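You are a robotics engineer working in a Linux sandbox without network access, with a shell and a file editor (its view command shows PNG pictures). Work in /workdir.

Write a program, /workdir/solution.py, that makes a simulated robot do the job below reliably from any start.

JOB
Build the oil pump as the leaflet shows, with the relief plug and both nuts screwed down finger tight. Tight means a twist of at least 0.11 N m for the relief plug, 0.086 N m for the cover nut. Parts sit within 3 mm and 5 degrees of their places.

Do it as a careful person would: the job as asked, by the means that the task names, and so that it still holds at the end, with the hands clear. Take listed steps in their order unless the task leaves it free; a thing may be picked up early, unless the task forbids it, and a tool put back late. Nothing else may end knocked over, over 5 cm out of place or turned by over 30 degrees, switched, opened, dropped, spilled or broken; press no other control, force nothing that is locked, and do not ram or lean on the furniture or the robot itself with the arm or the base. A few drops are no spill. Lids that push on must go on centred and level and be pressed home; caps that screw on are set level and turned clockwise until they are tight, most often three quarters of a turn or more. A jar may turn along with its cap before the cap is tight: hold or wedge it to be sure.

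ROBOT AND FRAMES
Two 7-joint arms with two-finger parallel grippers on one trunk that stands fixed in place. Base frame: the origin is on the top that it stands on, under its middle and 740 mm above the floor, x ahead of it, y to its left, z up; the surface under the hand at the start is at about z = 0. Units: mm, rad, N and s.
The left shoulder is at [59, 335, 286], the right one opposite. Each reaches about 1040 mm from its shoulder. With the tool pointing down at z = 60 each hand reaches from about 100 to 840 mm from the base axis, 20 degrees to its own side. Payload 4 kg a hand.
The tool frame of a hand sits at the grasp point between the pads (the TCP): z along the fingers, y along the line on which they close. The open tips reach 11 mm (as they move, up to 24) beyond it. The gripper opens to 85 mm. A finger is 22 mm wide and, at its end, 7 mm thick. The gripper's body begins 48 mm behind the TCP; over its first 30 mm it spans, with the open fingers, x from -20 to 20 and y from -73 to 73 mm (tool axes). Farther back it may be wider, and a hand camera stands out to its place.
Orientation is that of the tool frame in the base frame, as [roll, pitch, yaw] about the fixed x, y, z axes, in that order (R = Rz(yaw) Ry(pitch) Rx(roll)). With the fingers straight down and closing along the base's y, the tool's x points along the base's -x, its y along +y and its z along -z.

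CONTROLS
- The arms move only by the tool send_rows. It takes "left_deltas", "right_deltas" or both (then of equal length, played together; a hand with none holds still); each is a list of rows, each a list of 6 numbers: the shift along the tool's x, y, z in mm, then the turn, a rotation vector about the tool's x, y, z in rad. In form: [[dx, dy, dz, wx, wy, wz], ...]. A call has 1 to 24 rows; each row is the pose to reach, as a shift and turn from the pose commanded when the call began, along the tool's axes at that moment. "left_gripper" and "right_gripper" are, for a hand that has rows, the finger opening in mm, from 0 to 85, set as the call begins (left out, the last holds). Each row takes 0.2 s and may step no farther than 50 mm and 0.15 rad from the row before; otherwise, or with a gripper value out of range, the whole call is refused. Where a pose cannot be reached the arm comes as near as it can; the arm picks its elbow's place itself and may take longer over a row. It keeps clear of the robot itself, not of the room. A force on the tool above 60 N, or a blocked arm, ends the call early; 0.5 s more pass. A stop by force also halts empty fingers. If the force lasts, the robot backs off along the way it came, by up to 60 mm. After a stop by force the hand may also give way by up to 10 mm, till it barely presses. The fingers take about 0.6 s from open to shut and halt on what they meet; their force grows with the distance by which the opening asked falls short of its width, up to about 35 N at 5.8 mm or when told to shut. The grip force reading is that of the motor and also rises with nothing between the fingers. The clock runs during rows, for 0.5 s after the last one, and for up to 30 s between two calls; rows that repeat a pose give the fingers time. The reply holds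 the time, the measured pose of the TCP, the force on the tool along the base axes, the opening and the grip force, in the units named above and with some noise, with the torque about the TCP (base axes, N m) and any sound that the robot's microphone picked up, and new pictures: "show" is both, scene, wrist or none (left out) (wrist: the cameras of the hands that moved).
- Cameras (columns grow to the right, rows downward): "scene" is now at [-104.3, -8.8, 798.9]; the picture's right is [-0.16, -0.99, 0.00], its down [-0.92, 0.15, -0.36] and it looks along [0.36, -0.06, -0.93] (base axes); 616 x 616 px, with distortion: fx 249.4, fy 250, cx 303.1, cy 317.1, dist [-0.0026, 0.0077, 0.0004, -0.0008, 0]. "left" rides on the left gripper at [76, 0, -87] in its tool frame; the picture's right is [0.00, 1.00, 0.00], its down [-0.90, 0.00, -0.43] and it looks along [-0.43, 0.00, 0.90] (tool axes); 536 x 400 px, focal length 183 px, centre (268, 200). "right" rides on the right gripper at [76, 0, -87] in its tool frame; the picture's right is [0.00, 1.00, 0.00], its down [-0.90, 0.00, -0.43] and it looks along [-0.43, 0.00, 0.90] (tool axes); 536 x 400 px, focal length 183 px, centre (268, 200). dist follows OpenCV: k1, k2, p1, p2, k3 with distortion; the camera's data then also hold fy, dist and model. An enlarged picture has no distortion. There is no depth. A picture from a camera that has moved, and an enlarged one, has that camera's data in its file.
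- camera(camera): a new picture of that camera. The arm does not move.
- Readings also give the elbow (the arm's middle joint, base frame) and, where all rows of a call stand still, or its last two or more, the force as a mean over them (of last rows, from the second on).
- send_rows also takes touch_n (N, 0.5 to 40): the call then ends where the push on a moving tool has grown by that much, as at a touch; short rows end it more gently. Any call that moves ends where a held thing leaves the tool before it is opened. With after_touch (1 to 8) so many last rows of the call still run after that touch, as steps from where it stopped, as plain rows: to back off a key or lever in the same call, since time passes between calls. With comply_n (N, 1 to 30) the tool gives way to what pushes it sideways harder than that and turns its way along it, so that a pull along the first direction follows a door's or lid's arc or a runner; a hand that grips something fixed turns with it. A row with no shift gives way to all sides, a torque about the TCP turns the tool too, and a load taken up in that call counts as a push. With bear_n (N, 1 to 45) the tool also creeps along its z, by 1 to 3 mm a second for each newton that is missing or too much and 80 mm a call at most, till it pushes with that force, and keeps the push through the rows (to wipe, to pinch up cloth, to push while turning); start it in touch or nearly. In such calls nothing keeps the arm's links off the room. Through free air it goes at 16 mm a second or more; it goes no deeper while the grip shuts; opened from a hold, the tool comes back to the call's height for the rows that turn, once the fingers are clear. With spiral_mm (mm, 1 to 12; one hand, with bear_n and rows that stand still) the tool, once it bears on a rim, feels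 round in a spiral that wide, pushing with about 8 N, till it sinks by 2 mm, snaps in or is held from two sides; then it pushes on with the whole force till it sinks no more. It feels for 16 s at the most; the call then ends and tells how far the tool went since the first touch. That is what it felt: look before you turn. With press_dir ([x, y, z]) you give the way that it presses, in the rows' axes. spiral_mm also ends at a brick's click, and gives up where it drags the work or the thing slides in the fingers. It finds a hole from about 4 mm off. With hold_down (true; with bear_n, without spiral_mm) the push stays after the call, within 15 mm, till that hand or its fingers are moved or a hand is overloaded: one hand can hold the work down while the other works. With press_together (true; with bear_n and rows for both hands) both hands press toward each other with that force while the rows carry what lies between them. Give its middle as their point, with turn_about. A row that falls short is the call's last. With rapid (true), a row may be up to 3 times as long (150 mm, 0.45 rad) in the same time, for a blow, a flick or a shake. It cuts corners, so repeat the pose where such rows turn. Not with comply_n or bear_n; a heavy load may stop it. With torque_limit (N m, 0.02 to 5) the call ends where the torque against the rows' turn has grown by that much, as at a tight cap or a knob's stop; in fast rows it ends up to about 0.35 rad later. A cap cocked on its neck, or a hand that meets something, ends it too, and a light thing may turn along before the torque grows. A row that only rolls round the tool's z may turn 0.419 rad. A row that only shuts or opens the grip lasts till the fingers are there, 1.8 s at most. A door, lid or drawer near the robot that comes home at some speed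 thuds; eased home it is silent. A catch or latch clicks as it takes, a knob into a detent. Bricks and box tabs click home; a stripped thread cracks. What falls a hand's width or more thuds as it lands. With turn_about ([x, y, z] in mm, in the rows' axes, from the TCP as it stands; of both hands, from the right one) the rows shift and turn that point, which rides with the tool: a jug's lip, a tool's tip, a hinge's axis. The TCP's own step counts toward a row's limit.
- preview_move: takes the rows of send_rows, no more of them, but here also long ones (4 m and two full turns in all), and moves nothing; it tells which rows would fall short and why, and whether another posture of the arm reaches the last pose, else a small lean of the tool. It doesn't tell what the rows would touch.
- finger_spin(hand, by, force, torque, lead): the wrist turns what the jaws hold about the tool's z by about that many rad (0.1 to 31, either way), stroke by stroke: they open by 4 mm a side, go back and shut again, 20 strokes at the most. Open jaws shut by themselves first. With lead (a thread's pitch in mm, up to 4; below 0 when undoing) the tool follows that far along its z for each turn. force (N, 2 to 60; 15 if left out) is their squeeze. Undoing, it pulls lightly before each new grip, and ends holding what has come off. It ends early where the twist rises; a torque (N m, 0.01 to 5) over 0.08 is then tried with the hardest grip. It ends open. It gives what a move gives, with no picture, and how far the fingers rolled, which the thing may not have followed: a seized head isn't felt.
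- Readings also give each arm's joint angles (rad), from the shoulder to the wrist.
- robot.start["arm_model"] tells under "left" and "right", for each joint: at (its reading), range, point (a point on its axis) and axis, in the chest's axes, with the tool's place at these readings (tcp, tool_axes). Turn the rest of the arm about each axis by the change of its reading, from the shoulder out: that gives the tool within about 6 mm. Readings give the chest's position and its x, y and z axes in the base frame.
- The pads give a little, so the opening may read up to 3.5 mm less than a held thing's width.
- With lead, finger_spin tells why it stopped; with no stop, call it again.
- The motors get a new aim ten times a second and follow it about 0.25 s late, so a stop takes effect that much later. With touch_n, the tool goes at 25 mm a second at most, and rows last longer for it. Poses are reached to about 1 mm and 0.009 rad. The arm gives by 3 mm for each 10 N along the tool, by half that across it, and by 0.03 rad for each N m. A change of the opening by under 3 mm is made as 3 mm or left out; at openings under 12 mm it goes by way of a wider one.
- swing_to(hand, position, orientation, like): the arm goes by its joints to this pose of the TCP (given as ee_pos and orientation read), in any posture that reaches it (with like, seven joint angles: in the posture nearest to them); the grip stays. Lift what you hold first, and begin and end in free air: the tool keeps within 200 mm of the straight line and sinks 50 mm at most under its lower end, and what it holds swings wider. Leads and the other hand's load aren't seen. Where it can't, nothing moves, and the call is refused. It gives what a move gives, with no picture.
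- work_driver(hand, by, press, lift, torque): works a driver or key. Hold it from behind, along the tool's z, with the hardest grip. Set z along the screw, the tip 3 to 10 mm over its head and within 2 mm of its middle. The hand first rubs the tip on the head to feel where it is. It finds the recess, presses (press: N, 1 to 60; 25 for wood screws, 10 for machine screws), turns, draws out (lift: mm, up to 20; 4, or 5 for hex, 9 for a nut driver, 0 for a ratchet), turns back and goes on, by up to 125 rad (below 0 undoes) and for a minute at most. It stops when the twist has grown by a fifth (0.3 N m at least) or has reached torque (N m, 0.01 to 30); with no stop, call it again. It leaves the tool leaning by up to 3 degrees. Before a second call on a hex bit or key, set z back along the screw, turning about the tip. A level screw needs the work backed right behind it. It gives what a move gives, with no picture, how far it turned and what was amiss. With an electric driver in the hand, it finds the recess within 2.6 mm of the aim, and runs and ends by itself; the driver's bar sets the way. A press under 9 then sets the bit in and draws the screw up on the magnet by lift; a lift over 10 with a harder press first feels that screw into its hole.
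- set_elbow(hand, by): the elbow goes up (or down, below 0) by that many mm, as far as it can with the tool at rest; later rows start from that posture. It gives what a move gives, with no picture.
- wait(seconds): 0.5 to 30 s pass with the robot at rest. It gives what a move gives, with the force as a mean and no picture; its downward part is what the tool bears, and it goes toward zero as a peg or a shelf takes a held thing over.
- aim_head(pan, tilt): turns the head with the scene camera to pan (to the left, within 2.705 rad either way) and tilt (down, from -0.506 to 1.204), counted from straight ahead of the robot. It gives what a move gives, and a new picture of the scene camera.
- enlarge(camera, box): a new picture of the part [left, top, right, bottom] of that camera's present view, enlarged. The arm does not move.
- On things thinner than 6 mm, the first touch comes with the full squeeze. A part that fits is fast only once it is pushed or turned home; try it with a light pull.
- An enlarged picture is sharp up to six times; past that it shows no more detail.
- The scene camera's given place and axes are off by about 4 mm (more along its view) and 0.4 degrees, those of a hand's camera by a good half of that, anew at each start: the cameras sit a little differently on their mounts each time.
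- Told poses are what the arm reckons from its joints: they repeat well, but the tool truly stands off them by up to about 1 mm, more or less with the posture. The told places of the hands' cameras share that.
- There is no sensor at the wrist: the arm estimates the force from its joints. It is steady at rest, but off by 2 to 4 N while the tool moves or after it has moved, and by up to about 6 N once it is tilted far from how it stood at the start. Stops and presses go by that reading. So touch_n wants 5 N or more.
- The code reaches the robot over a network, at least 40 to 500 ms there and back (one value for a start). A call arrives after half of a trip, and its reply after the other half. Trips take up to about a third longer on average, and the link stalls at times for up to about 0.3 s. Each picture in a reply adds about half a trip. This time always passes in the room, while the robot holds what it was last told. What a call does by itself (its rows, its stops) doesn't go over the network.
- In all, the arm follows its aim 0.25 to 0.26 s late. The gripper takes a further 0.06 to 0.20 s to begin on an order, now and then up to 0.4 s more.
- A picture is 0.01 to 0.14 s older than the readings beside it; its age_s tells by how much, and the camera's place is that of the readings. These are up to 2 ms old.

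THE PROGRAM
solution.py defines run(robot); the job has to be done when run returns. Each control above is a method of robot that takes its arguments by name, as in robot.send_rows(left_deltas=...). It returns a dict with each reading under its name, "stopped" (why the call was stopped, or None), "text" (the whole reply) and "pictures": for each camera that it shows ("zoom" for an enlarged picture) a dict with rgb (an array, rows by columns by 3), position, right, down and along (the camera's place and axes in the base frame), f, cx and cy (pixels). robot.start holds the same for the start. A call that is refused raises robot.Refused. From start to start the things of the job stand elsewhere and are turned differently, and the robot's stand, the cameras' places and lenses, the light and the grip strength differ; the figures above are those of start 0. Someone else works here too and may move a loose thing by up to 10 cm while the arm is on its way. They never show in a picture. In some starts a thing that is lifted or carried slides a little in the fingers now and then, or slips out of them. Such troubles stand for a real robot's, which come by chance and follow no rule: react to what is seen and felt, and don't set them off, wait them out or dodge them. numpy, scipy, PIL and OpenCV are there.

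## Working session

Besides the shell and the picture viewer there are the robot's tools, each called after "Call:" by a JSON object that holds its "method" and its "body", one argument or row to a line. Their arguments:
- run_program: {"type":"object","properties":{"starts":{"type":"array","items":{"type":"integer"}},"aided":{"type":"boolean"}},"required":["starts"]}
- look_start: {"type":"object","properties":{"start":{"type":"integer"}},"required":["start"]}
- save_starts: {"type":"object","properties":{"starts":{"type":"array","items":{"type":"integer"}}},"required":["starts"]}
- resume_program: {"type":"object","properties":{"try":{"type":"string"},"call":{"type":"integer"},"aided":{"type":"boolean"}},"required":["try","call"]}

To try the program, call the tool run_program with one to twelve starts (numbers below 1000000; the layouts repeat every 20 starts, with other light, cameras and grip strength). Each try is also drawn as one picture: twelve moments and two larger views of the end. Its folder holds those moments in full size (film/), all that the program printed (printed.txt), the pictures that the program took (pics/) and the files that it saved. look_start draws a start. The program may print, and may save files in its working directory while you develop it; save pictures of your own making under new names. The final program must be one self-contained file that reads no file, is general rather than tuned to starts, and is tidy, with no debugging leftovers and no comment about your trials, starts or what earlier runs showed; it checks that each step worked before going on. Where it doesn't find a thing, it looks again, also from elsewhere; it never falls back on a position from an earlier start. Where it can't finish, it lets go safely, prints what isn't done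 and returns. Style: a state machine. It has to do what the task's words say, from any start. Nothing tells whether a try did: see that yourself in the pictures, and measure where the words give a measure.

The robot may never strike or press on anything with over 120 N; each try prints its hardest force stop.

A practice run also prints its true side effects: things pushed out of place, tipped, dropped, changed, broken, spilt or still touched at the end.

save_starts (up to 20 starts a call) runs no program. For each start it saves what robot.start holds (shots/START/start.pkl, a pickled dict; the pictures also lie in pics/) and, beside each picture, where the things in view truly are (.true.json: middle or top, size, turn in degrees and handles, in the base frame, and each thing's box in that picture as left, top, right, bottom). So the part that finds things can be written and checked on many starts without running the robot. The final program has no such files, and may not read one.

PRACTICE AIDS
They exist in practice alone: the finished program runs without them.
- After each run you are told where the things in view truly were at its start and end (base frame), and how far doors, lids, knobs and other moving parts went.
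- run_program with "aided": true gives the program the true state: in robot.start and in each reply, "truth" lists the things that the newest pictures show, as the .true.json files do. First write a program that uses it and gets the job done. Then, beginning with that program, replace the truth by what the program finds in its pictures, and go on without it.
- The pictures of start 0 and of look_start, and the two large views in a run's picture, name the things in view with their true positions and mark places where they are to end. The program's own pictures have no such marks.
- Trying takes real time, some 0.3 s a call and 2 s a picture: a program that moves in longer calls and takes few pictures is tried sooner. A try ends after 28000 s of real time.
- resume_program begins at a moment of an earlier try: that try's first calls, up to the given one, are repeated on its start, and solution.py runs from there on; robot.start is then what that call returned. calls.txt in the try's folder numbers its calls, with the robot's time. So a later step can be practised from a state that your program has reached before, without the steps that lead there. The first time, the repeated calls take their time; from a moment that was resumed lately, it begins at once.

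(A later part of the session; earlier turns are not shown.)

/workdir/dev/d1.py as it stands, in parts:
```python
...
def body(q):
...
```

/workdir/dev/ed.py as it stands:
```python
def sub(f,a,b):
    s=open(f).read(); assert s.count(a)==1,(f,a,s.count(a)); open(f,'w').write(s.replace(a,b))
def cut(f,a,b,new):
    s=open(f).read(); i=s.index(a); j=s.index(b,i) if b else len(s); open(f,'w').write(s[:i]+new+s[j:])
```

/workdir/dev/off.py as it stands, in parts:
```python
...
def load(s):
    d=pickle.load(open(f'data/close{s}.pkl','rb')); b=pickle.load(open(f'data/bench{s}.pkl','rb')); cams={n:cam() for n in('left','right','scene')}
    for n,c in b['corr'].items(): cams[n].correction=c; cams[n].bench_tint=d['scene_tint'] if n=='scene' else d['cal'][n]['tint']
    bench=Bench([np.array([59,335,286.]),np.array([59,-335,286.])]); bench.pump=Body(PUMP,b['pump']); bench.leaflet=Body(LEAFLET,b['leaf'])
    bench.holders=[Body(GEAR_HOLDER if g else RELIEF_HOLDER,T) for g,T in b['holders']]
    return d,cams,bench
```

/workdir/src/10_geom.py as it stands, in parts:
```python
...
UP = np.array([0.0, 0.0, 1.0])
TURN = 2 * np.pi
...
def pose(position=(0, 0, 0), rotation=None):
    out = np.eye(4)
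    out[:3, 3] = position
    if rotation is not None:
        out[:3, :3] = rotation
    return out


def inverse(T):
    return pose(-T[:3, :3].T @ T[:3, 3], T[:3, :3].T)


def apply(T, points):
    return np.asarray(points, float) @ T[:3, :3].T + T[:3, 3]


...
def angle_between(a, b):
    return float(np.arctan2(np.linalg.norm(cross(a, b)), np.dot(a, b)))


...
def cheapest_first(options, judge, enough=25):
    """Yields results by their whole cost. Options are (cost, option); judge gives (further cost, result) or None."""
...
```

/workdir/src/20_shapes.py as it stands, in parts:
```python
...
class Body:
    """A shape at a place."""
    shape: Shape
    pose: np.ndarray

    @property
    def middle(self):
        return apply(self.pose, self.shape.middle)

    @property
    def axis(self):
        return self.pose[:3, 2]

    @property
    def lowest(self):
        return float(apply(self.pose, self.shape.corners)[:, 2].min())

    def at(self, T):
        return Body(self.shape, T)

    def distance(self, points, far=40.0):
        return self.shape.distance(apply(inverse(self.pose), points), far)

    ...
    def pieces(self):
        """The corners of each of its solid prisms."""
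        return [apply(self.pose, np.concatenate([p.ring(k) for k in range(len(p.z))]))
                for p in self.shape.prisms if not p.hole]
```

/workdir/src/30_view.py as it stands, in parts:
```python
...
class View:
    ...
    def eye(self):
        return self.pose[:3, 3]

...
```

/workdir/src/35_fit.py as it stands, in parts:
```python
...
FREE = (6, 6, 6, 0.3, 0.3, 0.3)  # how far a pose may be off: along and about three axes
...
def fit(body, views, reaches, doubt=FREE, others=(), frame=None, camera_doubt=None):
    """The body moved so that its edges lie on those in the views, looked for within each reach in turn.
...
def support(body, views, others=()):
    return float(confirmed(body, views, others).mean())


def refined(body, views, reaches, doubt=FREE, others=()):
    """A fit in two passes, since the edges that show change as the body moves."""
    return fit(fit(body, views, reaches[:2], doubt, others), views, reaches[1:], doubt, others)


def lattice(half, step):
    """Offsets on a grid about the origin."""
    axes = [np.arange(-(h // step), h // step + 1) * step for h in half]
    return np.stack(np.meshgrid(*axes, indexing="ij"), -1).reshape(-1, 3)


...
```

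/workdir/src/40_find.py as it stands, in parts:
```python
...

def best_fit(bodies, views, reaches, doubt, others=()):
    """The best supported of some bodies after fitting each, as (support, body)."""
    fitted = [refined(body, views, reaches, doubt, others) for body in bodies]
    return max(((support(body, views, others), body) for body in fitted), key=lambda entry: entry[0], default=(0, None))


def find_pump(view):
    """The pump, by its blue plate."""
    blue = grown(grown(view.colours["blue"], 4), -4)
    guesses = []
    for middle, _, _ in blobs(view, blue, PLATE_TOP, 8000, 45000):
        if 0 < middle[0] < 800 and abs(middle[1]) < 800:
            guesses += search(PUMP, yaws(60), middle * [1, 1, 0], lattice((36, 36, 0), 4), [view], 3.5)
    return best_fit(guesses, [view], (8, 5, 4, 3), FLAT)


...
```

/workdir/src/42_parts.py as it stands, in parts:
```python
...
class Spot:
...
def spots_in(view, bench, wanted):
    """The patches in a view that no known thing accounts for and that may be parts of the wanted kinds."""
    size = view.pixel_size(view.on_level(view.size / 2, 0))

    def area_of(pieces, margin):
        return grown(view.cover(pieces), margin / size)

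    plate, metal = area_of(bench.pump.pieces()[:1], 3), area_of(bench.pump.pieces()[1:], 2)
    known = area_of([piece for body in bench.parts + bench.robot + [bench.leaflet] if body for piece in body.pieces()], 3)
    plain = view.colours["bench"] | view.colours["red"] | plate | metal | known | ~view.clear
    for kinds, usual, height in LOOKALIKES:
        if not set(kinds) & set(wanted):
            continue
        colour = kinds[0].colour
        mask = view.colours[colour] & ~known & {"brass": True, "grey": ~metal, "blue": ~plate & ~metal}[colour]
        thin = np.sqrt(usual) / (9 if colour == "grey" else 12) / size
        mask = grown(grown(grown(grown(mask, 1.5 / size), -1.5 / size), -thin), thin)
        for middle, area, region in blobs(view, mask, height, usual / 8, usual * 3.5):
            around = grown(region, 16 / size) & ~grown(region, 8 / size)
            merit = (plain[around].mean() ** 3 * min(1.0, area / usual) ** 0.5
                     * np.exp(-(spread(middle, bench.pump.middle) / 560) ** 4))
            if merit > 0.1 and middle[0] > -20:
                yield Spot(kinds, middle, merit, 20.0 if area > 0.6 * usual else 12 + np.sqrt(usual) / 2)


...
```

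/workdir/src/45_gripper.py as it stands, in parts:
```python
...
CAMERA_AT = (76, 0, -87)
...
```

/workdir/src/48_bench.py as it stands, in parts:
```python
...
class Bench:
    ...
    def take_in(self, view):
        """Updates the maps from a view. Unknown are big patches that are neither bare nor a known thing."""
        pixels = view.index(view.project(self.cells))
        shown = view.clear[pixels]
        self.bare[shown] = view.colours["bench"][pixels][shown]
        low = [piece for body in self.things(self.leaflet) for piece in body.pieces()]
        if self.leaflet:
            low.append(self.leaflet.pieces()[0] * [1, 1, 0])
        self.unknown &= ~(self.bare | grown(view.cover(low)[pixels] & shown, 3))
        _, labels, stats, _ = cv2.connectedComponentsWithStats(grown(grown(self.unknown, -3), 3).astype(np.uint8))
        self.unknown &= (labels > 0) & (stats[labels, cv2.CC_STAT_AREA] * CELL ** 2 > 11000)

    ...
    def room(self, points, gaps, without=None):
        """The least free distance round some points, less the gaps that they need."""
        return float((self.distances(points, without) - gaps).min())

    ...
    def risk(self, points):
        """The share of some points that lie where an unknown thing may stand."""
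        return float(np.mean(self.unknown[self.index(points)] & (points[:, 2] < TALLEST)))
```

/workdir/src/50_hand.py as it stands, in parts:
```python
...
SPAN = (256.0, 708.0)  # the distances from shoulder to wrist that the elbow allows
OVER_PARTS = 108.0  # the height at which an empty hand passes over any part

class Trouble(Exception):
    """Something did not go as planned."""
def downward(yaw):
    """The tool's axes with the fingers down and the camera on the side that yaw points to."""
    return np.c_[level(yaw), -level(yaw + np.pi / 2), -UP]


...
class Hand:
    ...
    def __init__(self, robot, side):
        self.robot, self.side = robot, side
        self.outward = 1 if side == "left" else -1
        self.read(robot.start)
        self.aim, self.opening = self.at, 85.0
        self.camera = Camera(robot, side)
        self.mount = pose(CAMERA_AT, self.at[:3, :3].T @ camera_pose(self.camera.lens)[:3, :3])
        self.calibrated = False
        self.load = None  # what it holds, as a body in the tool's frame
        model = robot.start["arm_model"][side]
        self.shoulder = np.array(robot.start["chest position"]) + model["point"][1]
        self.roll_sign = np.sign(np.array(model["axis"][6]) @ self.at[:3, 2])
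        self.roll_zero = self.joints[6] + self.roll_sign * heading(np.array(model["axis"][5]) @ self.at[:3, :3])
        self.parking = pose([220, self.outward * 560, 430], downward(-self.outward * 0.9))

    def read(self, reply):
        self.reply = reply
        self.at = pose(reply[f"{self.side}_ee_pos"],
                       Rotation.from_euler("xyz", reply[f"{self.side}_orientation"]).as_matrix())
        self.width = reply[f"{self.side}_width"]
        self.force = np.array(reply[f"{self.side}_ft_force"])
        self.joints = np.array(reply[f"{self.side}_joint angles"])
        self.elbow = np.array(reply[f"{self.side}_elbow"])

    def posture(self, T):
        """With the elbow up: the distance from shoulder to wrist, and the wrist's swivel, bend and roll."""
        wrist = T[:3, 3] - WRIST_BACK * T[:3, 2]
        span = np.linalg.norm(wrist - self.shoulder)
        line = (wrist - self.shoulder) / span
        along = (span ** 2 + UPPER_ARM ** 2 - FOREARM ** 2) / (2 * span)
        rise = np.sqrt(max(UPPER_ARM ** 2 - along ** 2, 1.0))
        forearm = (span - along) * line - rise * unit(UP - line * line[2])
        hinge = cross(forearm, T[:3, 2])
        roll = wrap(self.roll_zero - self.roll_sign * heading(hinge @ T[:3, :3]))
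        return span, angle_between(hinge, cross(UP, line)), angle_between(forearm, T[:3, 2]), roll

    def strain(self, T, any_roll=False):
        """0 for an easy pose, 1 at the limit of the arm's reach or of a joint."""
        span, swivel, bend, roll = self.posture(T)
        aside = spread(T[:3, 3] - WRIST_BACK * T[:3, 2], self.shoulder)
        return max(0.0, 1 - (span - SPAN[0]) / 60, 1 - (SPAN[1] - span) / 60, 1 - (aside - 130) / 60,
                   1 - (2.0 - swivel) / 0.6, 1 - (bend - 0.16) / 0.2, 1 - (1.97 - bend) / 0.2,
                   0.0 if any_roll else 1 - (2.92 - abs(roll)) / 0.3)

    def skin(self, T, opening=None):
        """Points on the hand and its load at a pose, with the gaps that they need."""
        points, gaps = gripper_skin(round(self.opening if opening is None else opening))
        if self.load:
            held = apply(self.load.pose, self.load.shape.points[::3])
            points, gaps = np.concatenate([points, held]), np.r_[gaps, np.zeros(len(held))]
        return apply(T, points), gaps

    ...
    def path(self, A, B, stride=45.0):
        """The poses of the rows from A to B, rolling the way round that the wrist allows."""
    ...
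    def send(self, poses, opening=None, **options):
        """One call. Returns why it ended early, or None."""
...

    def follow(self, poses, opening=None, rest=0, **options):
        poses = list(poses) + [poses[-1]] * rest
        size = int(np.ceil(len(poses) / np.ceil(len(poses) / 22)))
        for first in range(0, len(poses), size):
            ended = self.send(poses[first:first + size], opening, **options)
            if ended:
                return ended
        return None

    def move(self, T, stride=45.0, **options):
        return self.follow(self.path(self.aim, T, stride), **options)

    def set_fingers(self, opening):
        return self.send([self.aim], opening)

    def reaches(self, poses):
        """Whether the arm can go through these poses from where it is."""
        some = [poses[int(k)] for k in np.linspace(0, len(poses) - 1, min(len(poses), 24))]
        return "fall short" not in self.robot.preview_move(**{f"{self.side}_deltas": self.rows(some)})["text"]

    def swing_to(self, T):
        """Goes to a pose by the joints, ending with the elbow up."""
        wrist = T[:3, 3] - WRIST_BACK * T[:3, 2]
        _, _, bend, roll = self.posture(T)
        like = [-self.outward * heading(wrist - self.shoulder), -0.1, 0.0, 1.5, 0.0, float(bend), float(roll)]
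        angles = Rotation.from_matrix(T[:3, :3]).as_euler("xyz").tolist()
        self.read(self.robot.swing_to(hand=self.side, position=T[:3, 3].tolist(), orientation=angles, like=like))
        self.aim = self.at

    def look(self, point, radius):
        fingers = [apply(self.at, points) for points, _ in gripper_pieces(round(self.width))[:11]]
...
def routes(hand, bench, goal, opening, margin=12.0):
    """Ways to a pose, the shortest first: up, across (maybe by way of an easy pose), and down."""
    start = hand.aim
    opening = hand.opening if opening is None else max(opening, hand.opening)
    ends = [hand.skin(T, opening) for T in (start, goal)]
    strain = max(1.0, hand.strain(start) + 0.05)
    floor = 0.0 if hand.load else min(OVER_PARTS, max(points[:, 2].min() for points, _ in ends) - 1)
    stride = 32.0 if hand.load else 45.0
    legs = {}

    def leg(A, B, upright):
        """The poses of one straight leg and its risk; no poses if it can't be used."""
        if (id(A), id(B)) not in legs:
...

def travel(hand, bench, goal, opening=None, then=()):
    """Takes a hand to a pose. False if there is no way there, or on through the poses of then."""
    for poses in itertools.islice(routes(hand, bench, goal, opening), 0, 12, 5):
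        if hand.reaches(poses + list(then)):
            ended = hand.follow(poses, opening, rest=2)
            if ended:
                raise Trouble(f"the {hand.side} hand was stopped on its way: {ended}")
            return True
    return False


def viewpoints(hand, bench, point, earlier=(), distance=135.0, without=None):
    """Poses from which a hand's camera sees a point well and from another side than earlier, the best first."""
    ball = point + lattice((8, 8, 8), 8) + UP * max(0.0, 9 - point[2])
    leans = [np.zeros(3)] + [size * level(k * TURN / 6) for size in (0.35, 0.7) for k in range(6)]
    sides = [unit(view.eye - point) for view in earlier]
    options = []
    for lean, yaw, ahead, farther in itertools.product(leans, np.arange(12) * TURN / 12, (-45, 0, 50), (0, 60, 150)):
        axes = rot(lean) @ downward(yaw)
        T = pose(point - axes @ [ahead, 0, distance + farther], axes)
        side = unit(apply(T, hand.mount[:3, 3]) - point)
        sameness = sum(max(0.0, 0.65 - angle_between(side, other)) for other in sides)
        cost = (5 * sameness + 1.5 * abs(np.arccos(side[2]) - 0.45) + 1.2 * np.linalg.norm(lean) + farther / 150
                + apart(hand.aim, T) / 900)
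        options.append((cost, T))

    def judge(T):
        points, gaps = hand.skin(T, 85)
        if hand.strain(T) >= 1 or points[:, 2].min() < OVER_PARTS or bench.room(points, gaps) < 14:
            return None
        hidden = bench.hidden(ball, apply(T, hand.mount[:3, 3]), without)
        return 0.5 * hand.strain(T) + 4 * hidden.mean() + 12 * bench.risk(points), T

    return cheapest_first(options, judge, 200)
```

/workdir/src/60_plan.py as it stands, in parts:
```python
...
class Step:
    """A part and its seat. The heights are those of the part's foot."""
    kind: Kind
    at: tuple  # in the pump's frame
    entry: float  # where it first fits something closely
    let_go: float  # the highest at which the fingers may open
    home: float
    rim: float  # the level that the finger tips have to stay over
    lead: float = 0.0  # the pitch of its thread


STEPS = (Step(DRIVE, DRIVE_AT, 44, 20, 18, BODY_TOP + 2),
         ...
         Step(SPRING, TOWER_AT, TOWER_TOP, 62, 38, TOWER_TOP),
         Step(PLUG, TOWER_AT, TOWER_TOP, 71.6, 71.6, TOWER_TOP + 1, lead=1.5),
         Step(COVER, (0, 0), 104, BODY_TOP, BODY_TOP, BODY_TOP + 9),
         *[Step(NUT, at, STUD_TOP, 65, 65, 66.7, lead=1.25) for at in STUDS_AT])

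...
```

```bash
cd /workdir && cat dev/c2.py dev/off.py dev/hook.py dev/build.sh dev/ed.py; ls dev data runs
```

```text
_re=Hand.reaches
def _reaches(self,poses):
    some = [poses[int(k)] for k in np.linspace(0, len(poses) - 1, min(len(poses), 24))]
    t=self.robot.preview_move(**{f"{self.side}_deltas": self.rows(some)})["text"]
    if 'fall short' in t: log('PREVIEW',t[:400])
    return 'fall short' not in t
Hand.reaches=_reaches
import pickle,time
def log(*a): open('log.txt','a').write(' '.join(map(str,a))+'\n')
def run(robot):
    np.set_printoptions(precision=2,suppress=True,linewidth=200)
    H=[Hand(robot,s) for s in('left','right')]; bench=Bench([h.shoulder for h in H]); out={'parts':[],'cal':{}}
    tr={}
    def note(r):
        for t in r.get('truth',[]): tr[(t['name'],tuple(t['centre']))]=t
    note(robot.start)
    for h in H: h.move(pose([*h.at[:2,3],400],h.aim[:3,:3]))
    for h in sorted(H,key=lambda h:-abs(h.at[1,3])): h.swing_to(h.parking)
    scene=Camera(robot,'scene'); r=robot.aim_head(pan=0.0,tilt=1.1); note(r); place=camera_pose(r['pictures']['scene'])
    me=lambda:[p for h in H for p in h.outline()]+[p for b in bench.robot for p in b.pieces()]
    wide=scene.enlarge(place,np.array([330,0,0.]),800,me()); scene.learn_bench(wide,lattice((150,500,0),10)+[270,0,0])
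    bench.pump=find_pump(wide)[1]; bench.leaflet=find_leaflet(wide,bench.pump)[1]
    tiles=[scene.enlarge(place,apply(bench.pump.pose,[x,y,0]),225,me()) for x in(-320,20,360) for y in(-100,220)]
    bench.holders=find_holders(tiles,bench.pump.middle,[bench.pump,bench.leaflet]); bench.take_in(wide)
    pack=lambda v:(v.picture,np.packbits(v.clear),v.camera.name)
    out.update(wide=pack(wide),tiles=[pack(t) for t in tiles],unknown=bench.unknown.copy())
    cur=[None]
    def use(h):
        if cur[0] is h: return
        if cur[0]: log('park',travel(cur[0],bench,cur[0].parking))
        cur[0]=h
        if not h.calibrated:
            r=robot.camera(camera=h.side); note(r); log('mount',(inverse(h.at)@camera_pose(r['pictures'][h.side]))[:3,3],h.mount[:3,3])
            vs=views(h,apply(bench.pump.pose,[0,10,45]),90,4,110)
            h.camera.learn_bench(View(r['pictures'][h.side],h.camera,h.outline()),bench.cells[grown(bench.bare,-4)&(np.linalg.norm(bench.cells-bench.pump.middle,axis=2)<400)])
            p=fit(bench.pump,vs,(10,6,4),FLAT); p=fit(p,vs,(4,3,2,1),FLAT,camera_doubt=(2,2,3,.004,.004,.004)); p=fit(p,vs,(1,.6,.5),FLAT,camera_doubt=(2,2,3,.004,.004,.004))
            log(h.side,'cal',h.camera.correction[:3,3],np.degrees(rotvec(h.camera.correction[:3,:3])),p.pose[:3,3],np.degrees(heading(p.pose[:3,0])),support(p,vs),[ (fit(p,[v],(1,.5),(3,3,3,1e-4,1e-4,.02)).pose-p.pose)[:3,3] for v in vs],h.camera.bench_tint,scene.bench_tint)
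            bench.pump=p; h.calibrated=True; out['cal'][h.side]=dict(views=[pack(v) for v in vs],corr=h.camera.correction,tint=h.camera.bench_tint,pump=p.pose,park=r['pictures'][h.side],mount=h.mount)
    def views(h,P,rad,n,dist=135):
        vs=[]
        for k in range(n):
            t0=time.time()
            for cost,T in itertools.islice(viewpoints(h,bench,P,vs,dist,bench.pump if n==4 else None),6):
                if travel(h,bench,T): break
                log('  no way',cost,T[:3,3],np.array(h.posture(T)))
            else: continue
            vs.append(h.look(P,rad)); vs[-1].picture['tool']=h.at; vs[-1].picture['joints']=h.joints; m=inverse(h.at)@vs[-1].told; log('   mount',m[:3,3],np.degrees(rotvec(h.mount[:3,:3].T@m[:3,:3]))); log(f'  view {h.side} cost {cost:.1f}',T[:3,3]-P,np.array(h.posture(T)),h.joints[[2,4,5,6]],f'{time.time()-t0:.1f}s',h.reply['clock'])
        return vs
    done=set()
    for rep in range(2):
        parts=[t for t in tr.values() if t['name'].split()[-1] in('gear','plunger','spring','plug','nut','cover') and tuple(t['centre']) not in done]
        for t in sorted(parts,key=lambda t:t['centre'][1]):
            P=np.array(t['centre'],float); done.add(tuple(t['centre']))
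            h=min(H,key=lambda h:next(viewpoints(h,bench,P),(99,))[0]+(0 if h is cur[0] else 1)); use(h)
            log(t['name'],P); vs=views(h,P+[3,-3,0],dict(cover=100,gear=65).get(t['name'].split()[-1],45),3)
            out['parts'].append((t,[pack(v) for v in vs]))
            note(robot.camera(camera=h.side))
    out.update(truth=list(tr.values()),pump=bench.pump.pose,leaf=bench.leaflet.pose,holders=[(b.shape is GEAR_HOLDER,b.pose) for b in bench.holders],scene_tint=scene.bench_tint)
    pickle.dump(out,open('close.pkl','wb'))
"""offline helpers"""
import pickle,glob,time,types,sys
for f in sorted(glob.glob('src/*.py')): exec(compile(open(f).read(),f,'exec'))
def cam(lens=None):
    c=Camera.__new__(Camera); c.correction=np.eye(4); c.bench_tint=np.zeros(2); c.lens=lens; return c
def draw(view,bodies,k=1,others=(),crop=None):
    im=cv2.resize(view.rgb[...,::-1].copy(),None,fx=k,fy=k,interpolation=cv2.INTER_CUBIC)
    for b in bodies:
        for u in (view.project(b.edges(view.eye,others)[0])+.5)*k-.5:
            if abs(u).max()<1e4: cv2.circle(im,(int(u[0]*8),int(u[1]*8)),6,(255,0,255),-1,cv2.LINE_AA,3)
    if crop is not None:
        u=(view.project(crop[0])+.5)*k; r=int(crop[1]/view.pixel_size(crop[0])*k); im=cv2.resize(cv2.getRectSubPix(im,(2*r,2*r),tuple(map(float,u))),(crop[2],crop[2]),interpolation=cv2.INTER_AREA)
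    return im
PAL={'red':(0,0,255),'blue':(255,80,0),'brass':(0,255,255),'grey':(200,200,200),'bench':(40,70,100)}
def classes(view):
    im=np.zeros_like(view.rgb)
    for n,m in view.colours.items():
        if n in PAL: im[m]=PAL[n]
    return im
def sheet(ims,cols,name='dev/v.png',w=None):
    if w: ims=[cv2.resize(i,(w,int(w*i.shape[0]/i.shape[1])),interpolation=cv2.INTER_AREA) for i in ims]
    H=max(i.shape[0] for i in ims);W=max(i.shape[1] for i in ims)
    ims=[np.pad(i,((0,H-i.shape[0]),(0,W-i.shape[1]),(0,0))) for i in ims]; ims+=[ims[0]*0]*(-len(ims)%cols)
    cv2.imwrite(name,np.vstack([np.hstack(ims[i:i+cols]) for i in range(0,len(ims),cols)]))
def label(im,t,y=14): return cv2.putText(np.ascontiguousarray(im),str(t),(3,y),0,.5,(255,255,255),1,cv2.LINE_AA)
def survey(s):
    d=pickle.load(open(f'data/survey{s}.pkl','rb')); c=cam(d['scene']); w=View(d['wide'],c)
    c.learn_bench(w,lattice((150,500,0),10)+[270,0,0])
    return d,c,w,[View(t,c) for t in d['tiles']]
def unpack(v,cams,opening=85):
    p,bits,name=v
    if name=='scene':
        w=View(p,cams[name]); w.clear=np.unpackbits(bits)[:w.clear.size].reshape(w.clear.shape)>0; return w
    w=View(p,cams[name],[apply(p['tool'],q) for q,_ in gripper_pieces(opening)[:11]])
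    w.told[:3,3]=apply(p['tool'],[76,0,-87])
    return w
SETS=[2,3,4,5,6,9,10,11,12,13,14,18]
def load(s):
    d=pickle.load(open(f'data/close{s}.pkl','rb')); b=pickle.load(open(f'data/bench{s}.pkl','rb')); cams={n:cam() for n in('left','right','scene')}
    for n,c in b['corr'].items(): cams[n].correction=c; cams[n].bench_tint=d['scene_tint'] if n=='scene' else d['cal'][n]['tint']
    bench=Bench([np.array([59,335,286.]),np.array([59,-335,286.])]); bench.pump=Body(PUMP,b['pump']); bench.leaflet=Body(LEAFLET,b['leaf'])
    bench.holders=[Body(GEAR_HOLDER if g else RELIEF_HOLDER,T) for g,T in b['holders']]
    return d,cams,bench
import pickle,time,os
LOG=[]
_enl=Camera.enlarge
def _enlarge(self,place,point,radius,in_front=()):
    v=_enl(self,place,point,radius,in_front)
    v.n=len(LOG); LOG.append(v.n)
    pickle.dump(dict(pic={k:x for k,x in v.picture.items() if k!='rgb'},png=cv2.imencode('.png',v.rgb)[1],clear=np.packbits(v.clear),cam=self.name,corr=self.correction,tint=self.bench_tint,point=point,radius=radius),open(f'view{v.n:03d}.pkl','wb'))
    return v
Camera.enlarge=_enlarge
#!/bin/bash
# build.sh [extra files]: all of src plus extras
cd /workdir; cat src/*.py "$@" > solution.py
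def sub(f,a,b):
    s=open(f).read(); assert s.count(a)==1,(f,a,s.count(a)); open(f,'w').write(s.replace(a,b))
def cut(f,a,b,new):
    s=open(f).read(); i=s.index(a); j=s.index(b,i) if b else len(s); open(f,'w').write(s[:i]+new+s[j:])
data:
bench10.pkl
bench11.pkl
bench12.pkl
bench13.pkl
bench14.pkl
bench18.pkl
bench2.pkl
bench3.pkl
bench4.pkl
bench5.pkl
bench6.pkl
bench9.pkl
close10.pkl
close11.pkl
close12.pkl
close13.pkl
close14.pkl
close18.pkl
close2.pkl
close3.pkl
close4.pkl
close5.pkl
close6.pkl
close9.pkl
fix0.pkl
fix1.pkl
fix10.pkl
fix11.pkl
fix12.pkl
fix13.pkl
fix14.pkl
fix15.pkl
fix16.pkl
fix17.pkl
fix18.pkl
fix19.pkl
fix2.pkl
fix3.pkl
fix4.pkl
fix5.pkl
fix6.pkl
fix7.pkl
fix8.pkl
fix9.pkl
parts10.pkl
parts11.pkl
parts12.pkl
parts13.pkl
parts14.pkl
parts18.pkl
parts2.pkl
parts3.pkl
parts4.pkl
parts5.pkl
parts6.pkl
parts9.pkl
survey0.pkl
survey1.pkl
survey10.pkl
survey11.pkl
survey12.pkl
survey13.pkl
survey14.pkl
survey15.pkl
survey16.pkl
survey17.pkl
survey18.pkl
survey19.pkl
survey2.pkl
survey3.pkl
survey4.pkl
survey5.pkl
survey6.pkl
survey7.pkl
survey8.pkl
survey9.pkl

dev:
all.png
build.sh
c1.py
c2.py
col.py
common3.py
d1.py
dims.py
e1.py
e2.py
e3.py
e4.py
e5.py
e6.py
e7.py
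e8.py
e9.py
ed.py
hook.py
leaf.png
lib0.py
mont.py
off.py
prep.py
prep2.py
r10.png
r11.png
r12.png
r13.png
r14.png
r18.png
r2.png
r3.png
r4.png
r5.png
r6.png
r9.png
t1.py
t10.py
t2.py
t3.py
t4.py
t5.py
t6.py
t7.py
t8.py
t9.py
tri.py
v.png
v2.png

runs:
002_start0
003_start0
004_start0
005_start0
006_start0
007_start0
008_start0
009_start0
010_start0
011_start0
012_start0
013_start16
013_start2
014_start0
014_start1
014_start3
014_start4
014_start5
014_start6
014_start7
014_start8
014_start9
015_start10
015_start11
015_start12
015_start13
015_start14
015_start15
015_start17
015_start18
015_start19
016_start15
017_start15
018_start2
018_start9
019_start10
019_start11
019_start12
019_start13
019_start14
019_start18
019_start3
019_start4
019_start5
019_start6
```

```bash
cd /workdir && cat dev/prep.py dev/prep2.py dev/t10.py dev/t6.py dev/mont.py; cat start0/pics/000_scene.true.json 2>/dev/null | head -c 2500; ls start0/pics shots | head -40
```

```text
"""builds data/benchN.pkl: corrected scene + holders"""
exec(open('dev/off.py').read())
np.set_printoptions(precision=1,suppress=True,linewidth=200)
for s in map(int,sys.argv[1:]):
    d=pickle.load(open(f'data/close{s}.pkl','rb')); cams={n:cam() for n in('left','right','scene')}
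    cams['scene'].bench_tint=d['scene_tint']; corr={}
    for side,c in d['cal'].items():
        vs=[unpack(v,cams) for v in c['views']]; p=Body(PUMP,c['pump']); CD=(2,2,3,.004,.004,.004)
        p=fit(p,vs,(10,6,4),FLAT); p=fit(p,vs,(4,3,2,1),FLAT,camera_doubt=CD); p=fit(p,vs,(1,.6,.5),FLAT,camera_doubt=CD)
        corr[side]=cams[side].correction
    wide=unpack(d['wide'],cams); tiles=[unpack(t,cams) for t in d['tiles']]
    rough=find_pump(wide)[1]; rough=fit(rough,tiles,(4,3,2),FLAT)
    sc=cams['scene']; M=rough.pose@inverse(p.pose); sc.correction=inverse(wide.told)@inverse(M)@wide.told
    fit(p,tiles,(4,3,2,1.5,1),FIXED,camera_doubt=(4,4,6,.007,.007,.007))
    leaf=find_leaflet(wide,p)[1]; hs=find_holders(tiles,p.middle,[p,leaf])
    err=[min((np.array(t['centre'])-h.middle for t in d['truth'] if 'holder' in t['name']),key=np.linalg.norm)[:2] for h in hs]
    print(s,(rough.pose-p.pose)[:2,3],sc.correction[:3,3],np.degrees(rotvec(sc.correction[:3,:3]))*10,round(support(p,tiles),2),err,[np.array(t['centre'])-leaf.middle for t in d['truth'] if t['name']=='leaflet'][0])
    corr['scene']=sc.correction
    pickle.dump(dict(corr=corr,pump=p.pose,leaf=leaf.pose,holders=[(b.shape is GEAR_HOLDER,b.pose) for b in hs]),open(f'data/bench{s}.pkl','wb'))
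exec(open('dev/off.py').read())
for s in map(int,sys.argv[1:]):
    d,cams,bench=load(s); out=[]
    for t,vs in d['parts']:
        k=[k for k in KINDS if k.name==t['name']][0]
        b=recognise(Spot((k,),np.array(t['centre']),1,8),[unpack(v,cams) for v in vs],bench); out.append((k.name,b.pose))
    pickle.dump(out,open(f'data/parts{s}.pkl','wb'))
"""planner on true poses"""
exec(open('dev/off.py').read())
np.set_printoptions(precision=0,suppress=True,linewidth=200)
class R: pass
KN={k.name:k for k in KINDS}
def world(s):
    d,c,wide,tiles=survey(s); r=R(); r.start=pickle.load(open(f'shots/{s}/start.pkl','rb'))
    H=[Hand(r,x) for x in('left','right')]
    if s in SETS:
        d,cams,bench=load(s); wide=unpack(d['wide'],cams); bench.parts=[Body(KN[n],T) for n,T in pickle.load(open(f'data/parts{s}.pkl','rb'))]
    else:
        bench=Bench([h.shoulder for h in H]); p=find_pump(wide)[1]; bench.leaflet=find_leaflet(wide,p)[1]; hs=find_holders(tiles,p.middle,[p,bench.leaflet])
        T=p.pose.copy(); T[:2,3]=np.round((T[:2,3]-[0,30])/50)*50+[0,30]; bench.pump=Body(PUMP,pose(T[:3,3],rot(-UP*np.pi/2)))
        tr={tuple(t['centre']):t for t in d['truth']}.values()
        for h in hs:
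            t=min((t for t in tr if 'holder' in t['name']),key=lambda t:spread(t['centre'],h.middle)); bench.holders.append(h.at(shifted(h.pose,np.r_[t['centre'][:2]-h.middle[:2],0])))
        for t in tr:
            if t['name'] in KN:
                k=KN[t['name']]; Rm=rot(UP*np.radians(t['yaw']+30*(k is NUT)))@rot([0,np.radians(t['tilt']),0]); bench.parts.append(settled(Body(k,pose(t['centre']-Rm@k.middle,Rm))))
    bench.take_in(wide)
    return H,bench
def show(p,c,tg):
    T=p.part.pose@p.grip.tool; U=tg@p.grip.tool; A=lambda x:f'{np.degrees(np.arccos(np.clip(x,-1,1))):.0f}'
    return f"{c:.1f} {p.hand.side[0]} tilt {A(-T[2,2])}>{A(-U[2,2])} w{p.grip.width:.0f}+{p.opening-p.grip.width:.0f} z{p.grip.corners[:,2].min():.0f}"+('' if p.seats else f' to {tg[:2,3]} t{A(tg[2,2])}')
if __name__=='__main__':
  for s in map(int,sys.argv[1:]):
    H,bench=world(s); cur=H[1]; o=[]
    for step in STEPS:
        ps=[p for p in bench.parts if p.shape is step.kind]
        if not ps: o.append(step.kind.name+' absent'); continue
        part=ps[0]; t0=time.time(); txt=step.kind.name.split()[-1]
        seaters=[h for h in H if not step.lead or h.strain(bench.pump.pose@pose([*step.at,95],downward(0)),True)<1]
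        for rep in range(3):
            c,p=next(plans_for([(h,0 if h is cur else 1) for h in H],seaters,bench,part,step),(99,None))
            if p is None: txt+=' NONE'; break
            tg=next(p.targets)[1]; txt+=' | '+show(p,c,tg); cur=p.hand; bench.parts.remove(part)
            if p.seats: bench.seated.append(part.at(tg)); break
            Rm=tg[:3,:3]
            if abs(Rm[2,2])>.7: Rm=rot(swing(Rm[:,2],UP*np.sign(Rm[2,2])))@Rm
            part=settled(resting(part.shape,Rm,part.at(tg).middle*[1,1,0])); bench.parts.append(part)
        if rep or c>4.3: o.append(txt+f' ({time.time()-t0:.0f}s)')
    print(s,'\n   '.join(o),flush=True)
exec(open('dev/off.py').read())
np.set_printoptions(precision=0,suppress=True,linewidth=200)
for s in map(int,sys.argv[1:]):
    d,cams,bench=load(s); tiles=[unpack(t,cams) for t in d['tiles']]; wide=unpack(d['wide'],cams); t0=time.time()
    cal=[unpack(v,cams) for v in list(d['cal'].values())[0]['views']]
    sp=sorted([p for v in tiles+cal for p in spots_in(v,bench,KINDS)],key=lambda p:-p.merit); keep=[]
    for p in sp:
        if not any(q.kinds==p.kinds and spread(p.middle,q.middle)<20 for q in keep): keep.append(p)
    out=[]; used=set()
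    for t,vs in d['parts']:
        k=[k for k in KINDS if k.name==t['name']][0]
        m=[p for p in keep if k in p.kinds and spread(p.middle,t['centre'])<30]; used|=set(m)
        o=t['name'].split()[-1][:4]+(f' {m[0].merit:.2f}/{spread(m[0].middle,t["centre"]):.0f}' if m else ' MISSING')
        vs=[unpack(v,cams) for v in vs]; t1=time.time()
        b=recognise(m[0] if m else Spot([x for x,_,_ in LOOKALIKES if k in x][0],np.array(t['centre']),1),vs,bench)
        if b is None: o+=' NONE'
        else:
            e=b.middle-t['centre']; tilt=np.degrees(np.arccos(b.axis[2]))
            if b.shape is not k or np.linalg.norm(e)>2.5 or min(abs(tilt-t['tilt']),abs(180-tilt-t['tilt']) if k.two_ended else 99)>5: o+=f' BAD {b.shape.name} {e} {tilt:.0f}'
            o+=f' c{colour_share(b,vs,[bench.pump]):.1f}'
        out.append(o)
    print(s,f'{time.time()-t0:.0f}s',', '.join(out)); print('    false:',[(p.kinds[0].name[-5:],round(float(p.merit),2),*map(int,p.middle[:2])) for p in keep if p not in used][:9],flush=True)
import sys,glob,cv2,numpy as np,os
# mont.py run [pattern] [from] [to] [cols] [width]
r=sys.argv[1]; d=glob.glob(f'runs/{r}*')[0]; pat=sys.argv[2] if len(sys.argv)>2 else '*'
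fs=sorted(glob.glob(f'{d}/pics/{pat}.png')); a=int(sys.argv[3]) if len(sys.argv)>3 else 0; b=int(sys.argv[4]) if len(sys.argv)>4 else 9999
fs=[f for f in fs if a<=int(os.path.basename(f).split('_')[0])<=b]
cols=int(sys.argv[5]) if len(sys.argv)>5 else 4; w=int(sys.argv[6]) if len(sys.argv)>6 else 375; h=w*400//536
ims=[]
for f in fs:
    im=cv2.resize(cv2.imread(f),(w,h),interpolation=cv2.INTER_AREA); cv2.putText(im,os.path.basename(f)[:-4],(3,14),0,.5,(255,0,255),1); ims.append(im)
while len(ims)%cols: ims.append(np.zeros_like(ims[0]))
cv2.imwrite('dev/v.png',np.vstack([np.hstack(ims[i:i+cols]) for i in range(0,len(ims),cols)])); print(len(fs))
shots:
0
1
10
11
12
13
14
15
16
17
18
19
2
3
4
5
6
7
8
9

start0/pics:
000_left.json
000_left.png
000_right.json
000_right.png
000_scene.json
000_scene.png
```

View /workdir/start0/pics/000_scene.png

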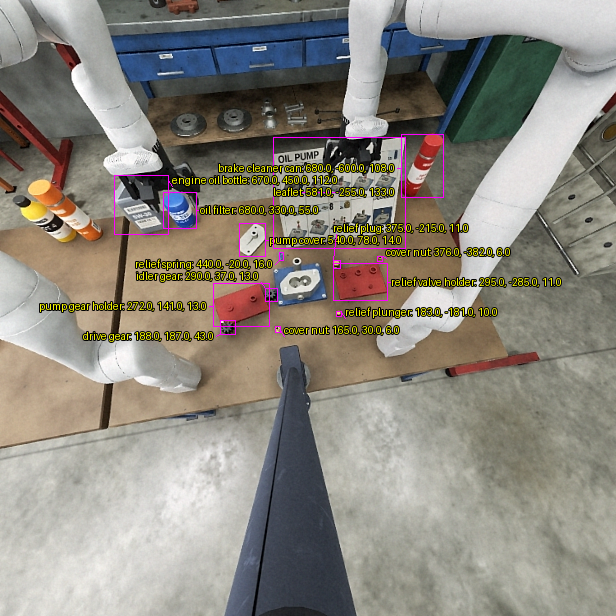

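```bash
cd /workdir && cat dev/e8.py | tail -40; for r in 010 011 012; do echo == $r; tail -n 22 runs/${r}_start0/printed.txt | cut -c1-420; done; python3 - <<'E'
import json
print(json.dumps(json.load(open('shots/0/pics/000_scene.true.json')))[:900])
E
```

```text
def run(robot):
    a=setup(robot)
    a.move(a.cp+[0,0,60]); a.move([350,-70,170],down(np.radians(-90))); a.move([250,-70,120],down(0),hold=2); a.zoom(P(0,66,79),20)
    pick((552.7,65.4),13,26,np.radians(-43.7)); T('pump cover')
    a.move([300,-54,190],down(np.radians(23)))
    R=down(np.radians(89.9)); p=P(-17,0,108+13+tip(26))
    a.move([p[0],p[1],170],R); a.move(p,R,hold=3); st('over'); a.zoom(a.p+a.R[:,2]*30,60)
    r=a.rows([[0,0,53*(i+1)/4,0,0,0] for i in range(4)],touch_n=6); st('touch'); T('pump cover')
    if a.p[2]>p[2]-49:
        r=a.rows([[0]*6]*3,bear_n=10,spiral_mm=3); st('spiral'); extra(r); T('pump cover')
    leave(40,'pump cover'); a.zoom(P(0,0,70),70)
    pick((165.84,29.1),3,13,np.radians(17.2)); T('cover nut')
    insert(P(-52,-24,73+3+tip(13)+4),down(np.radians(17)),4+5,False); T('cover nut')
    spin(by=3.0,lead=1.25,torque=0.15); T('cover nut')
    spin(by=12.0,lead=1.25,torque=0.15); T('cover nut')
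    spin(by=12.0,lead=1.25,torque=0.15); T('cover nut')
    spin(by=12.0,lead=1.25,torque=0.15); T('cover nut')
    a.move(a.cp+[0,0,50]);a.zoom(P(-52,-24,70),20)
== 010
spin p [365.6 -70.6 111.7] f [ 0.1 -0.4  1. ] m [0.19, -0.02, 0.05] w 32.6 q7 -0.34 stop  t 158.3
     ['fingers rolled: 3.002', 'strokes: 2']
    yaw -151.1 [ 0.003 -0.    -1.   ]
   TRUTH relief plug [([366.0, -70.0, 87.0], 89.0, 0)]
spin p [366.1 -70.3 110.2] f [-0.2 -0.2  0.7] m [0.08, -0.08, 0.11] w 32.6 q7 -2.501 stop  t 181.9
     ['fingers rolled: 6.004', 'strokes: 3']
    yaw 45.2 [ 0.005  0.    -1.   ]
   TRUTH relief plug [([366.0, -70.0, 86.0], 105.0, 0)]
spin p [366.3 -70.1 107. ] f [-0.7 -0.5  0. ] m [0.12, -0.06, 0.01] w 32.6 q7 -3.065 stop  t 253.8
     ['fingers rolled: 16.406', 'strokes: 6']
    yaw 5.0 [ 0.001 -0.014 -1.   ]
   TRUTH relief plug [([366.0, -70.0, 82.0], -115.0, 0)]
spin p [365.8 -70.  107.5] f [ 0.9 -0.4 -0.7] m [0.21, 0.15, -0.04] w 32.6 q7 -0.452 stop o the torque asked for t 277.9
     ['fingers rolled: 0.716', 'strokes: 2', 'stopped: the twist at the wrist rose to the torque asked for']
    yaw -166.9 [ 0.01  -0.012 -1.   ]
   TRUTH relief plug [([366.0, -70.0, 82.0], -166.0, 0)]
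['stopped', 'text', 'clock', 'right_ee_pos', 'right_orientation', 'right_ft_force', 'right_mean force', 'right_moment', 'right_width', 'right_finger_force', 'right_joint angles', 'right_elbow', 'chest position', 'chest axes', 'head pan, tilt', 'fingers rolled', 'strokes', 'truth', 'pictures']
== 011
at p [166.   29.4  27.7] f [0.1 0.9 1.1] m [0.0, 0.06, 0.16] w 27.2 q7 1.255 stop  t 325.4
gripped p [166.1  29.5  27.9] f [0.1 0.9 1.1] m [0.0, 0.06, 0.16] w 12.8 q7 1.255 stop  t 327.1
   TRUTH cover nut [([165.0, 29.0, 148.0], -73.0, 0)]
over p [276.6 -19.1 104.6] f [-0.5  0.5  0.6] m [0.01, -0.13, 0.06] w 12.8 q7 1.726 stop  t 334.0
touch p [276.8 -18.1 102.8] f [-0.7 -1.3 -0.6] m [0.26, -0.15, 0.11] w 12.8 q7 1.723 stop : the force on the tool changed by as muc t 336.1
   TRUTH cover nut [([276.0, -18.0, 81.0], -73.0, 0)]
spin p [275.7 -18.  101.9] f [0.5 1.  0.1] m [0.08, 0.08, 0.1] w 21.1 q7 -0.646 stop  t 346.7
     ['fingers rolled: 3.002', 'strokes: 2']
    yaw -155.2 [-0.    -0.004 -1.   ]
   TRUTH cover nut [([276.0, -18.0, 78.0], 115.0, 0)]
spin p [275.9 -18.2  99.9] f [ 2.3  0.3 -0.8] m [0.18, 0.4, 0.06] w 19.8 q7 -2.545 stop  t 395.4
     ['fingers rolled: 12.008', 'strokes: 5']
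    yaw 57.2 [ 0.004  0.008 -1.   ]
   TRUTH cover nut [([276.0, -18.0, 76.0], 148.0, 0)]
spin p [275.8 -19.   97.6] f [-0.3  2.   0.5] m [-0.16, 0.0, 0.07] w 19.8 q7 -2.121 stop  t 452.8
     ['fingers rolled: 12.008', 'strokes: 5']
    yaw 89.2 [ 0.009  0.011 -1.   ]
   TRUTH cover nut [([276.0, -18.0, 74.0], 179.0, 0)]
spin p [275.9 -18.6  96.3] f [ 0.3  0.2 -0.6] m [0.09, 0.16, 0.0] w 19.8 q7 -0.618 stop o the torque asked for t 516.4
     ['fingers rolled: 11.327', 'strokes: 6', 'stopped: the twist at the wrist rose to the torque asked for']
    yaw -161.5 [ 0.     0.009 -1.   ]
   TRUTH cover nut [([276.0, -18.0, 71.0], -132.0, 0)]
== 012
4 mz 0.32 w 14.1 q7 -0.771 [] 
5 mz 0.4 w 14.1 q7 -0.805 [] 
6 mz 0.38 w 14.4 q7 -0.834 [] [-134.0]
7 mz 0.18 w 14.4 q7 -0.86 [] 
8 mz 0.23 w 14.4 q7 -0.899 [] 
9 mz 0.19 w 14.7 q7 -0.93 [] [-134.0]
10 mz 0.24 w 14.7 q7 -0.965 [] 
11 mz 0.2 w 14.7 q7 -0.993 [] 
12 mz 0.12 w 14.7 q7 -1.026 [] [-134.0]
13 mz 0.13 w 14.7 q7 -1.058 [] 
spin p [275.6 -18.3  96.3] f [ 0.3  0.2 -0.7] m [0.04, 0.08, 0.04] w 23.0 q7 -1.529 stop o the torque asked for t 556.8
     ['fingers rolled: 1.03', 'strokes: 2', 'stopped: the twist at the wrist rose to the torque asked for']
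    yaw 132.6 [ 0.005  0.012 -1.   ]
   TRUTH cover nut [([276.0, -18.0, 71.0], -135.0, 0)]
spin p [275.8 -18.5  96.6] f [-0.5 -0.7 -1.9] m [0.26, -0.07, 0.07] w 21.1 q7 -3.065 stop  t 566.9
     ['fingers rolled: 2.007', 'strokes: 2']
    yaw 18.0 [ 0.007  0.013 -1.   ]
   TRUTH cover nut [([276.0, -18.0, 71.0], -135.0, 0)]
spin p [275.7 -18.5  96.9] f [-0.5 -0.7  0.4] m [0.24, 0.02, 0.01] w 20.5 q7 -3.004 stop  t 588.6
     ['fingers rolled: 2.007', 'strokes: 2']
    yaw 22.9 [ 0.005  0.014 -1.   ]
   TRUTH cover nut [([276.0, -18.0, 71.0], -134.0, 0)]
{"time_s": 0.0, "things": [{"name": "drive gear", "centre": [188.0, 187.0, 43.0], "size": [40.0, 38.0, 86.0], "yaw": -170.0, "tilt": 0, "foot_top_z": [0.0, 86.0], "box": [220, 320, 235, 334]}, {"name": "idler gear", "centre": [290.0, 37.0, 13.0], "size": [40.0, 38.0, 25.0], "yaw": 164.0, "tilt": 0, "foot_top_z": [0.0, 25.0], "box": [265, 288, 277, 301]}, {"name": "relief plunger", "centre": [183.0, -181.0, 10.0], "size": [14.0, 14.0, 20.0], "yaw": -166.0, "tilt": 0, "foot_top_z": [0.0, 20.0], "box": [336, 311, 341, 316]}, {"name": "relief spring", "centre": [440.0, -20.0, 16.0], "size": [13.0, 13.0, 32.0], "yaw": 156.0, "tilt": 0, "foot_top_z": [0.0, 32.0], "box": [279, 252, 283, 260]}, {"name": "pump cover", "centre": [540.0, 78.0, 14.0], "size": [136.0, 80.0, 28.0], "yaw": 136.0, "tilt": 0, "foot_top_z": [0.0, 28.0], "box": [239, 223, 265, 256]}, {"name": "relief plug", "centre": [375.
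```

```bash
cd /workdir && tail -12 dev/e9.py && cat > /tmp/edit1.py <<'E'
exec(open('dev/ed.py').read())
f='src/35_fit.py'
cut(f,'def refined(','def lattice(','''def refined(body, views, reaches, doubt=FREE, others=(), frame=None):
    """A fit in two passes, since the edges that show change as the body moves."""
    return fit(fit(body, views, reaches[:2], doubt, others, frame), views, reaches[1:], doubt, others, frame)


''')
f='src/40_find.py'
cut(f,'def best_fit(','def find_pump(','''def best_fit(bodies, views, reaches, doubt, others=(), frame=None):
    """The best supported of some bodies after fitting each, as (support, body)."""
    fitted = [refined(body, views, reaches, doubt, others, frame) for body in bodies]
    return max(((support(body, views, others), body) for body in fitted), key=lambda entry: entry[0], default=(0, None))


''')
f='src/42_parts.py'
sub(f,'''    known = area_of([piece for body in bench.parts + bench.robot + [bench.leaflet] if body for piece in body.pieces()], 3)
''','''    bodies = bench.parts + bench.seated + bench.robot + [bench.leaflet]
    known = area_of([piece for body in bodies if body for piece in body.pieces()], 3)
''')
f='src/48_bench.py'
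sub(f,'''        shown = view.clear[pixels]
''','''        shown = view.clear[pixels] & (np.linalg.norm(self.cells - view.eye, axis=2) < 1.9 * view.eye[2])
''')
f='src/50_hand.py'
sub(f,'''        self.read(robot.start)
        self.aim, self.opening''','''        self.bias = np.zeros(3)  # how far its readings are off, against those of the hand that was calibrated first
        self.read(robot.start)
        self.aim, self.opening''')
sub(f,'''pose(reply[f"{self.side}_ee_pos"],
''','''pose(reply[f"{self.side}_ee_pos"] - self.bias,
''')
sub(f,'''        self.force = np.array(reply[f"{self.side}_ft_force"])
''','')
sub(f,'''    def posture(self, T):''','''    @property
    def holding(self):
        return self.load is not None and self.width > 5

    @property
    def held(self):
        """The load in the base frame."""
        return self.load.at(self.at @ self.load.pose)

    def posture(self, T):''')
cut(f,'    def follow(','    def set_fingers(','''    def follow(self, poses, opening=None, rest=0, **options):
        """Goes through some poses. After rows at rest, the next move starts from the pose that is measured."""
        poses = list(poses) + [poses[-1]] * rest
        size = int(np.ceil(len(poses) / np.ceil(len(poses) / 22)))
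        for first in range(0, len(poses), size):
            ended = self.send(poses[first:first + size], opening, **options)
            if ended:
                return ended
        if rest:
            self.aim = self.at
        return None

    def move(self, T, stride=45.0, **options):
        return self.follow(self.path(self.aim, T, stride), **options)

    def bring(self, T, stride, **options):
        """Moves the load to a pose, but stops at a touch."""
        return self.move(T @ inverse(self.load.pose), stride, rest=2, touch_n=TOUCH, **options)

    def press(self, poses, **options):
        """Goes through some poses while it bears lightly downward."""
        return self.send(poses, bear_n=9, press_dir=[float(v) for v in -self.aim[2, :3]], **options)

    def spin(self, by, lead, torque):
        """Turns the load about the tool's axis. True if that ended at the torque."""
        self.read(self.robot.finger_spin(hand=self.side, by=by, lead=lead, torque=torque))
        self.aim, self.opening = self.at, self.width
        return "twist" in (self.reply["stopped"] or "")

''')
sub(f,'''OVER_PARTS = 108.0''','''TOUCH = 6.0  # the push that counts as a touch
OVER_PARTS = 108.0''')
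cut(f,'def travel(','    leans = [','''def travel(hand, bench, goal, opening=None, then=()):
    """Takes a hand to a pose. False if there is no way there, or on through the poses of then."""
    opening = hand.opening if opening is None else opening
    for poses in itertools.islice(routes(hand, bench, goal, opening), 0, 12, 5):
        if hand.reaches(poses + list(then)):
            ended = hand.follow(poses, opening if opening < hand.opening else None, rest=3)
            if ended:
                raise Trouble(f"the {hand.side} hand was stopped on its way: {ended}")
            if opening > hand.opening:
                hand.set_fingers(opening)
            return True
    return False


def ball(point):
    """Points round a place, over the bench top."""
    return point + lattice((8, 8, 8), 8) + UP * max(0.0, 9 - point[2])


def viewpoints(hand, bench, points, earlier=(), distance=135.0, without=None, slant=0.45):
    """Poses from which a hand's camera sees some points well and from another side than earlier, the best first."""
    point = points.mean(0)
''')
sub(f,'''    for lean, yaw, ahead, farther in itertools.product(leans, np.arange(12) * TURN / 12, (-45, 0, 50), (0, 60, 150)):
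''','''    aheads = (-45, 0, 50) if slant else (50, CAMERA_AT[0])
    for lean, yaw, ahead, farther in itertools.product(leans, np.arange(12) * TURN / 12, aheads, (0, 60, 150)):
''')
sub(f,'abs(np.arccos(side[2]) - 0.45)','abs(angle_between(side, UP) - slant)')
cut(f,'''        points, gaps = hand.skin(T, 85)''','''    return cheapest_first(options, judge, 200)''','''        skin, gaps = hand.skin(T, 85)
        if hand.strain(T) >= 1 or skin[:, 2].min() < OVER_PARTS or bench.room(skin, gaps) < 14:
            return None
        hidden = bench.hidden(points, apply(T, hand.mount[:3, 3]), without)
        return 0.5 * hand.strain(T) + 4 * hidden.mean() + 12 * bench.risk(skin), T

''')
sub(f,'''    opening = hand.opening if opening is None else max(opening, hand.opening)
    ends''','''    opening = max(opening, hand.opening)
    ends''')
f='src/60_plan.py'
sub(f,'''    lead: float = 0.0  # the pitch of its thread
''','''    lead: float = 0.0  # the pitch of its thread
    torque: float = 0.0  # the twist that it is tightened with, in N m
''')
sub(f,'lead=1.5)','lead=1.5, torque=0.19)')
sub(f,'lead=1.25)','lead=1.25, torque=0.15)')
E
python3 /tmp/edit1.py && for f in src/*.py; do tail -c 2 $f | xxd -p; done
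```

```text
def run(robot):
    a=setup(robot)
    a.grip(0,2); st('g')
    for i in range(14):
        r=a.rows([[0,0,0,0,0,0.04]]*3); print(i,'mz',r['right_moment'][2],'w',a.w,'q7',a.q[6],[k for k in r if 'sound' in k or 'hear' in k], [t['yaw'] for t in robot.camera(camera='right')['truth'] if t['name']=='cover nut'] if i%3==0 else '')
    for t in (0.25,0.4,0.8):
        spin(by=2.0,lead=1.25,torque=t); T('cover nut')bash: xxd: command not found
bash: xxd: command not found
bash: xxd: command not found
bash: xxd: command not found
bash: xxd: command not found
bash: xxd: command not found
bash: xxd: command not found
bash: xxd: command not found
bash: xxd: command not found
bash: xxd: command not found
bash: xxd: command not found
bash: xxd: command not found
```

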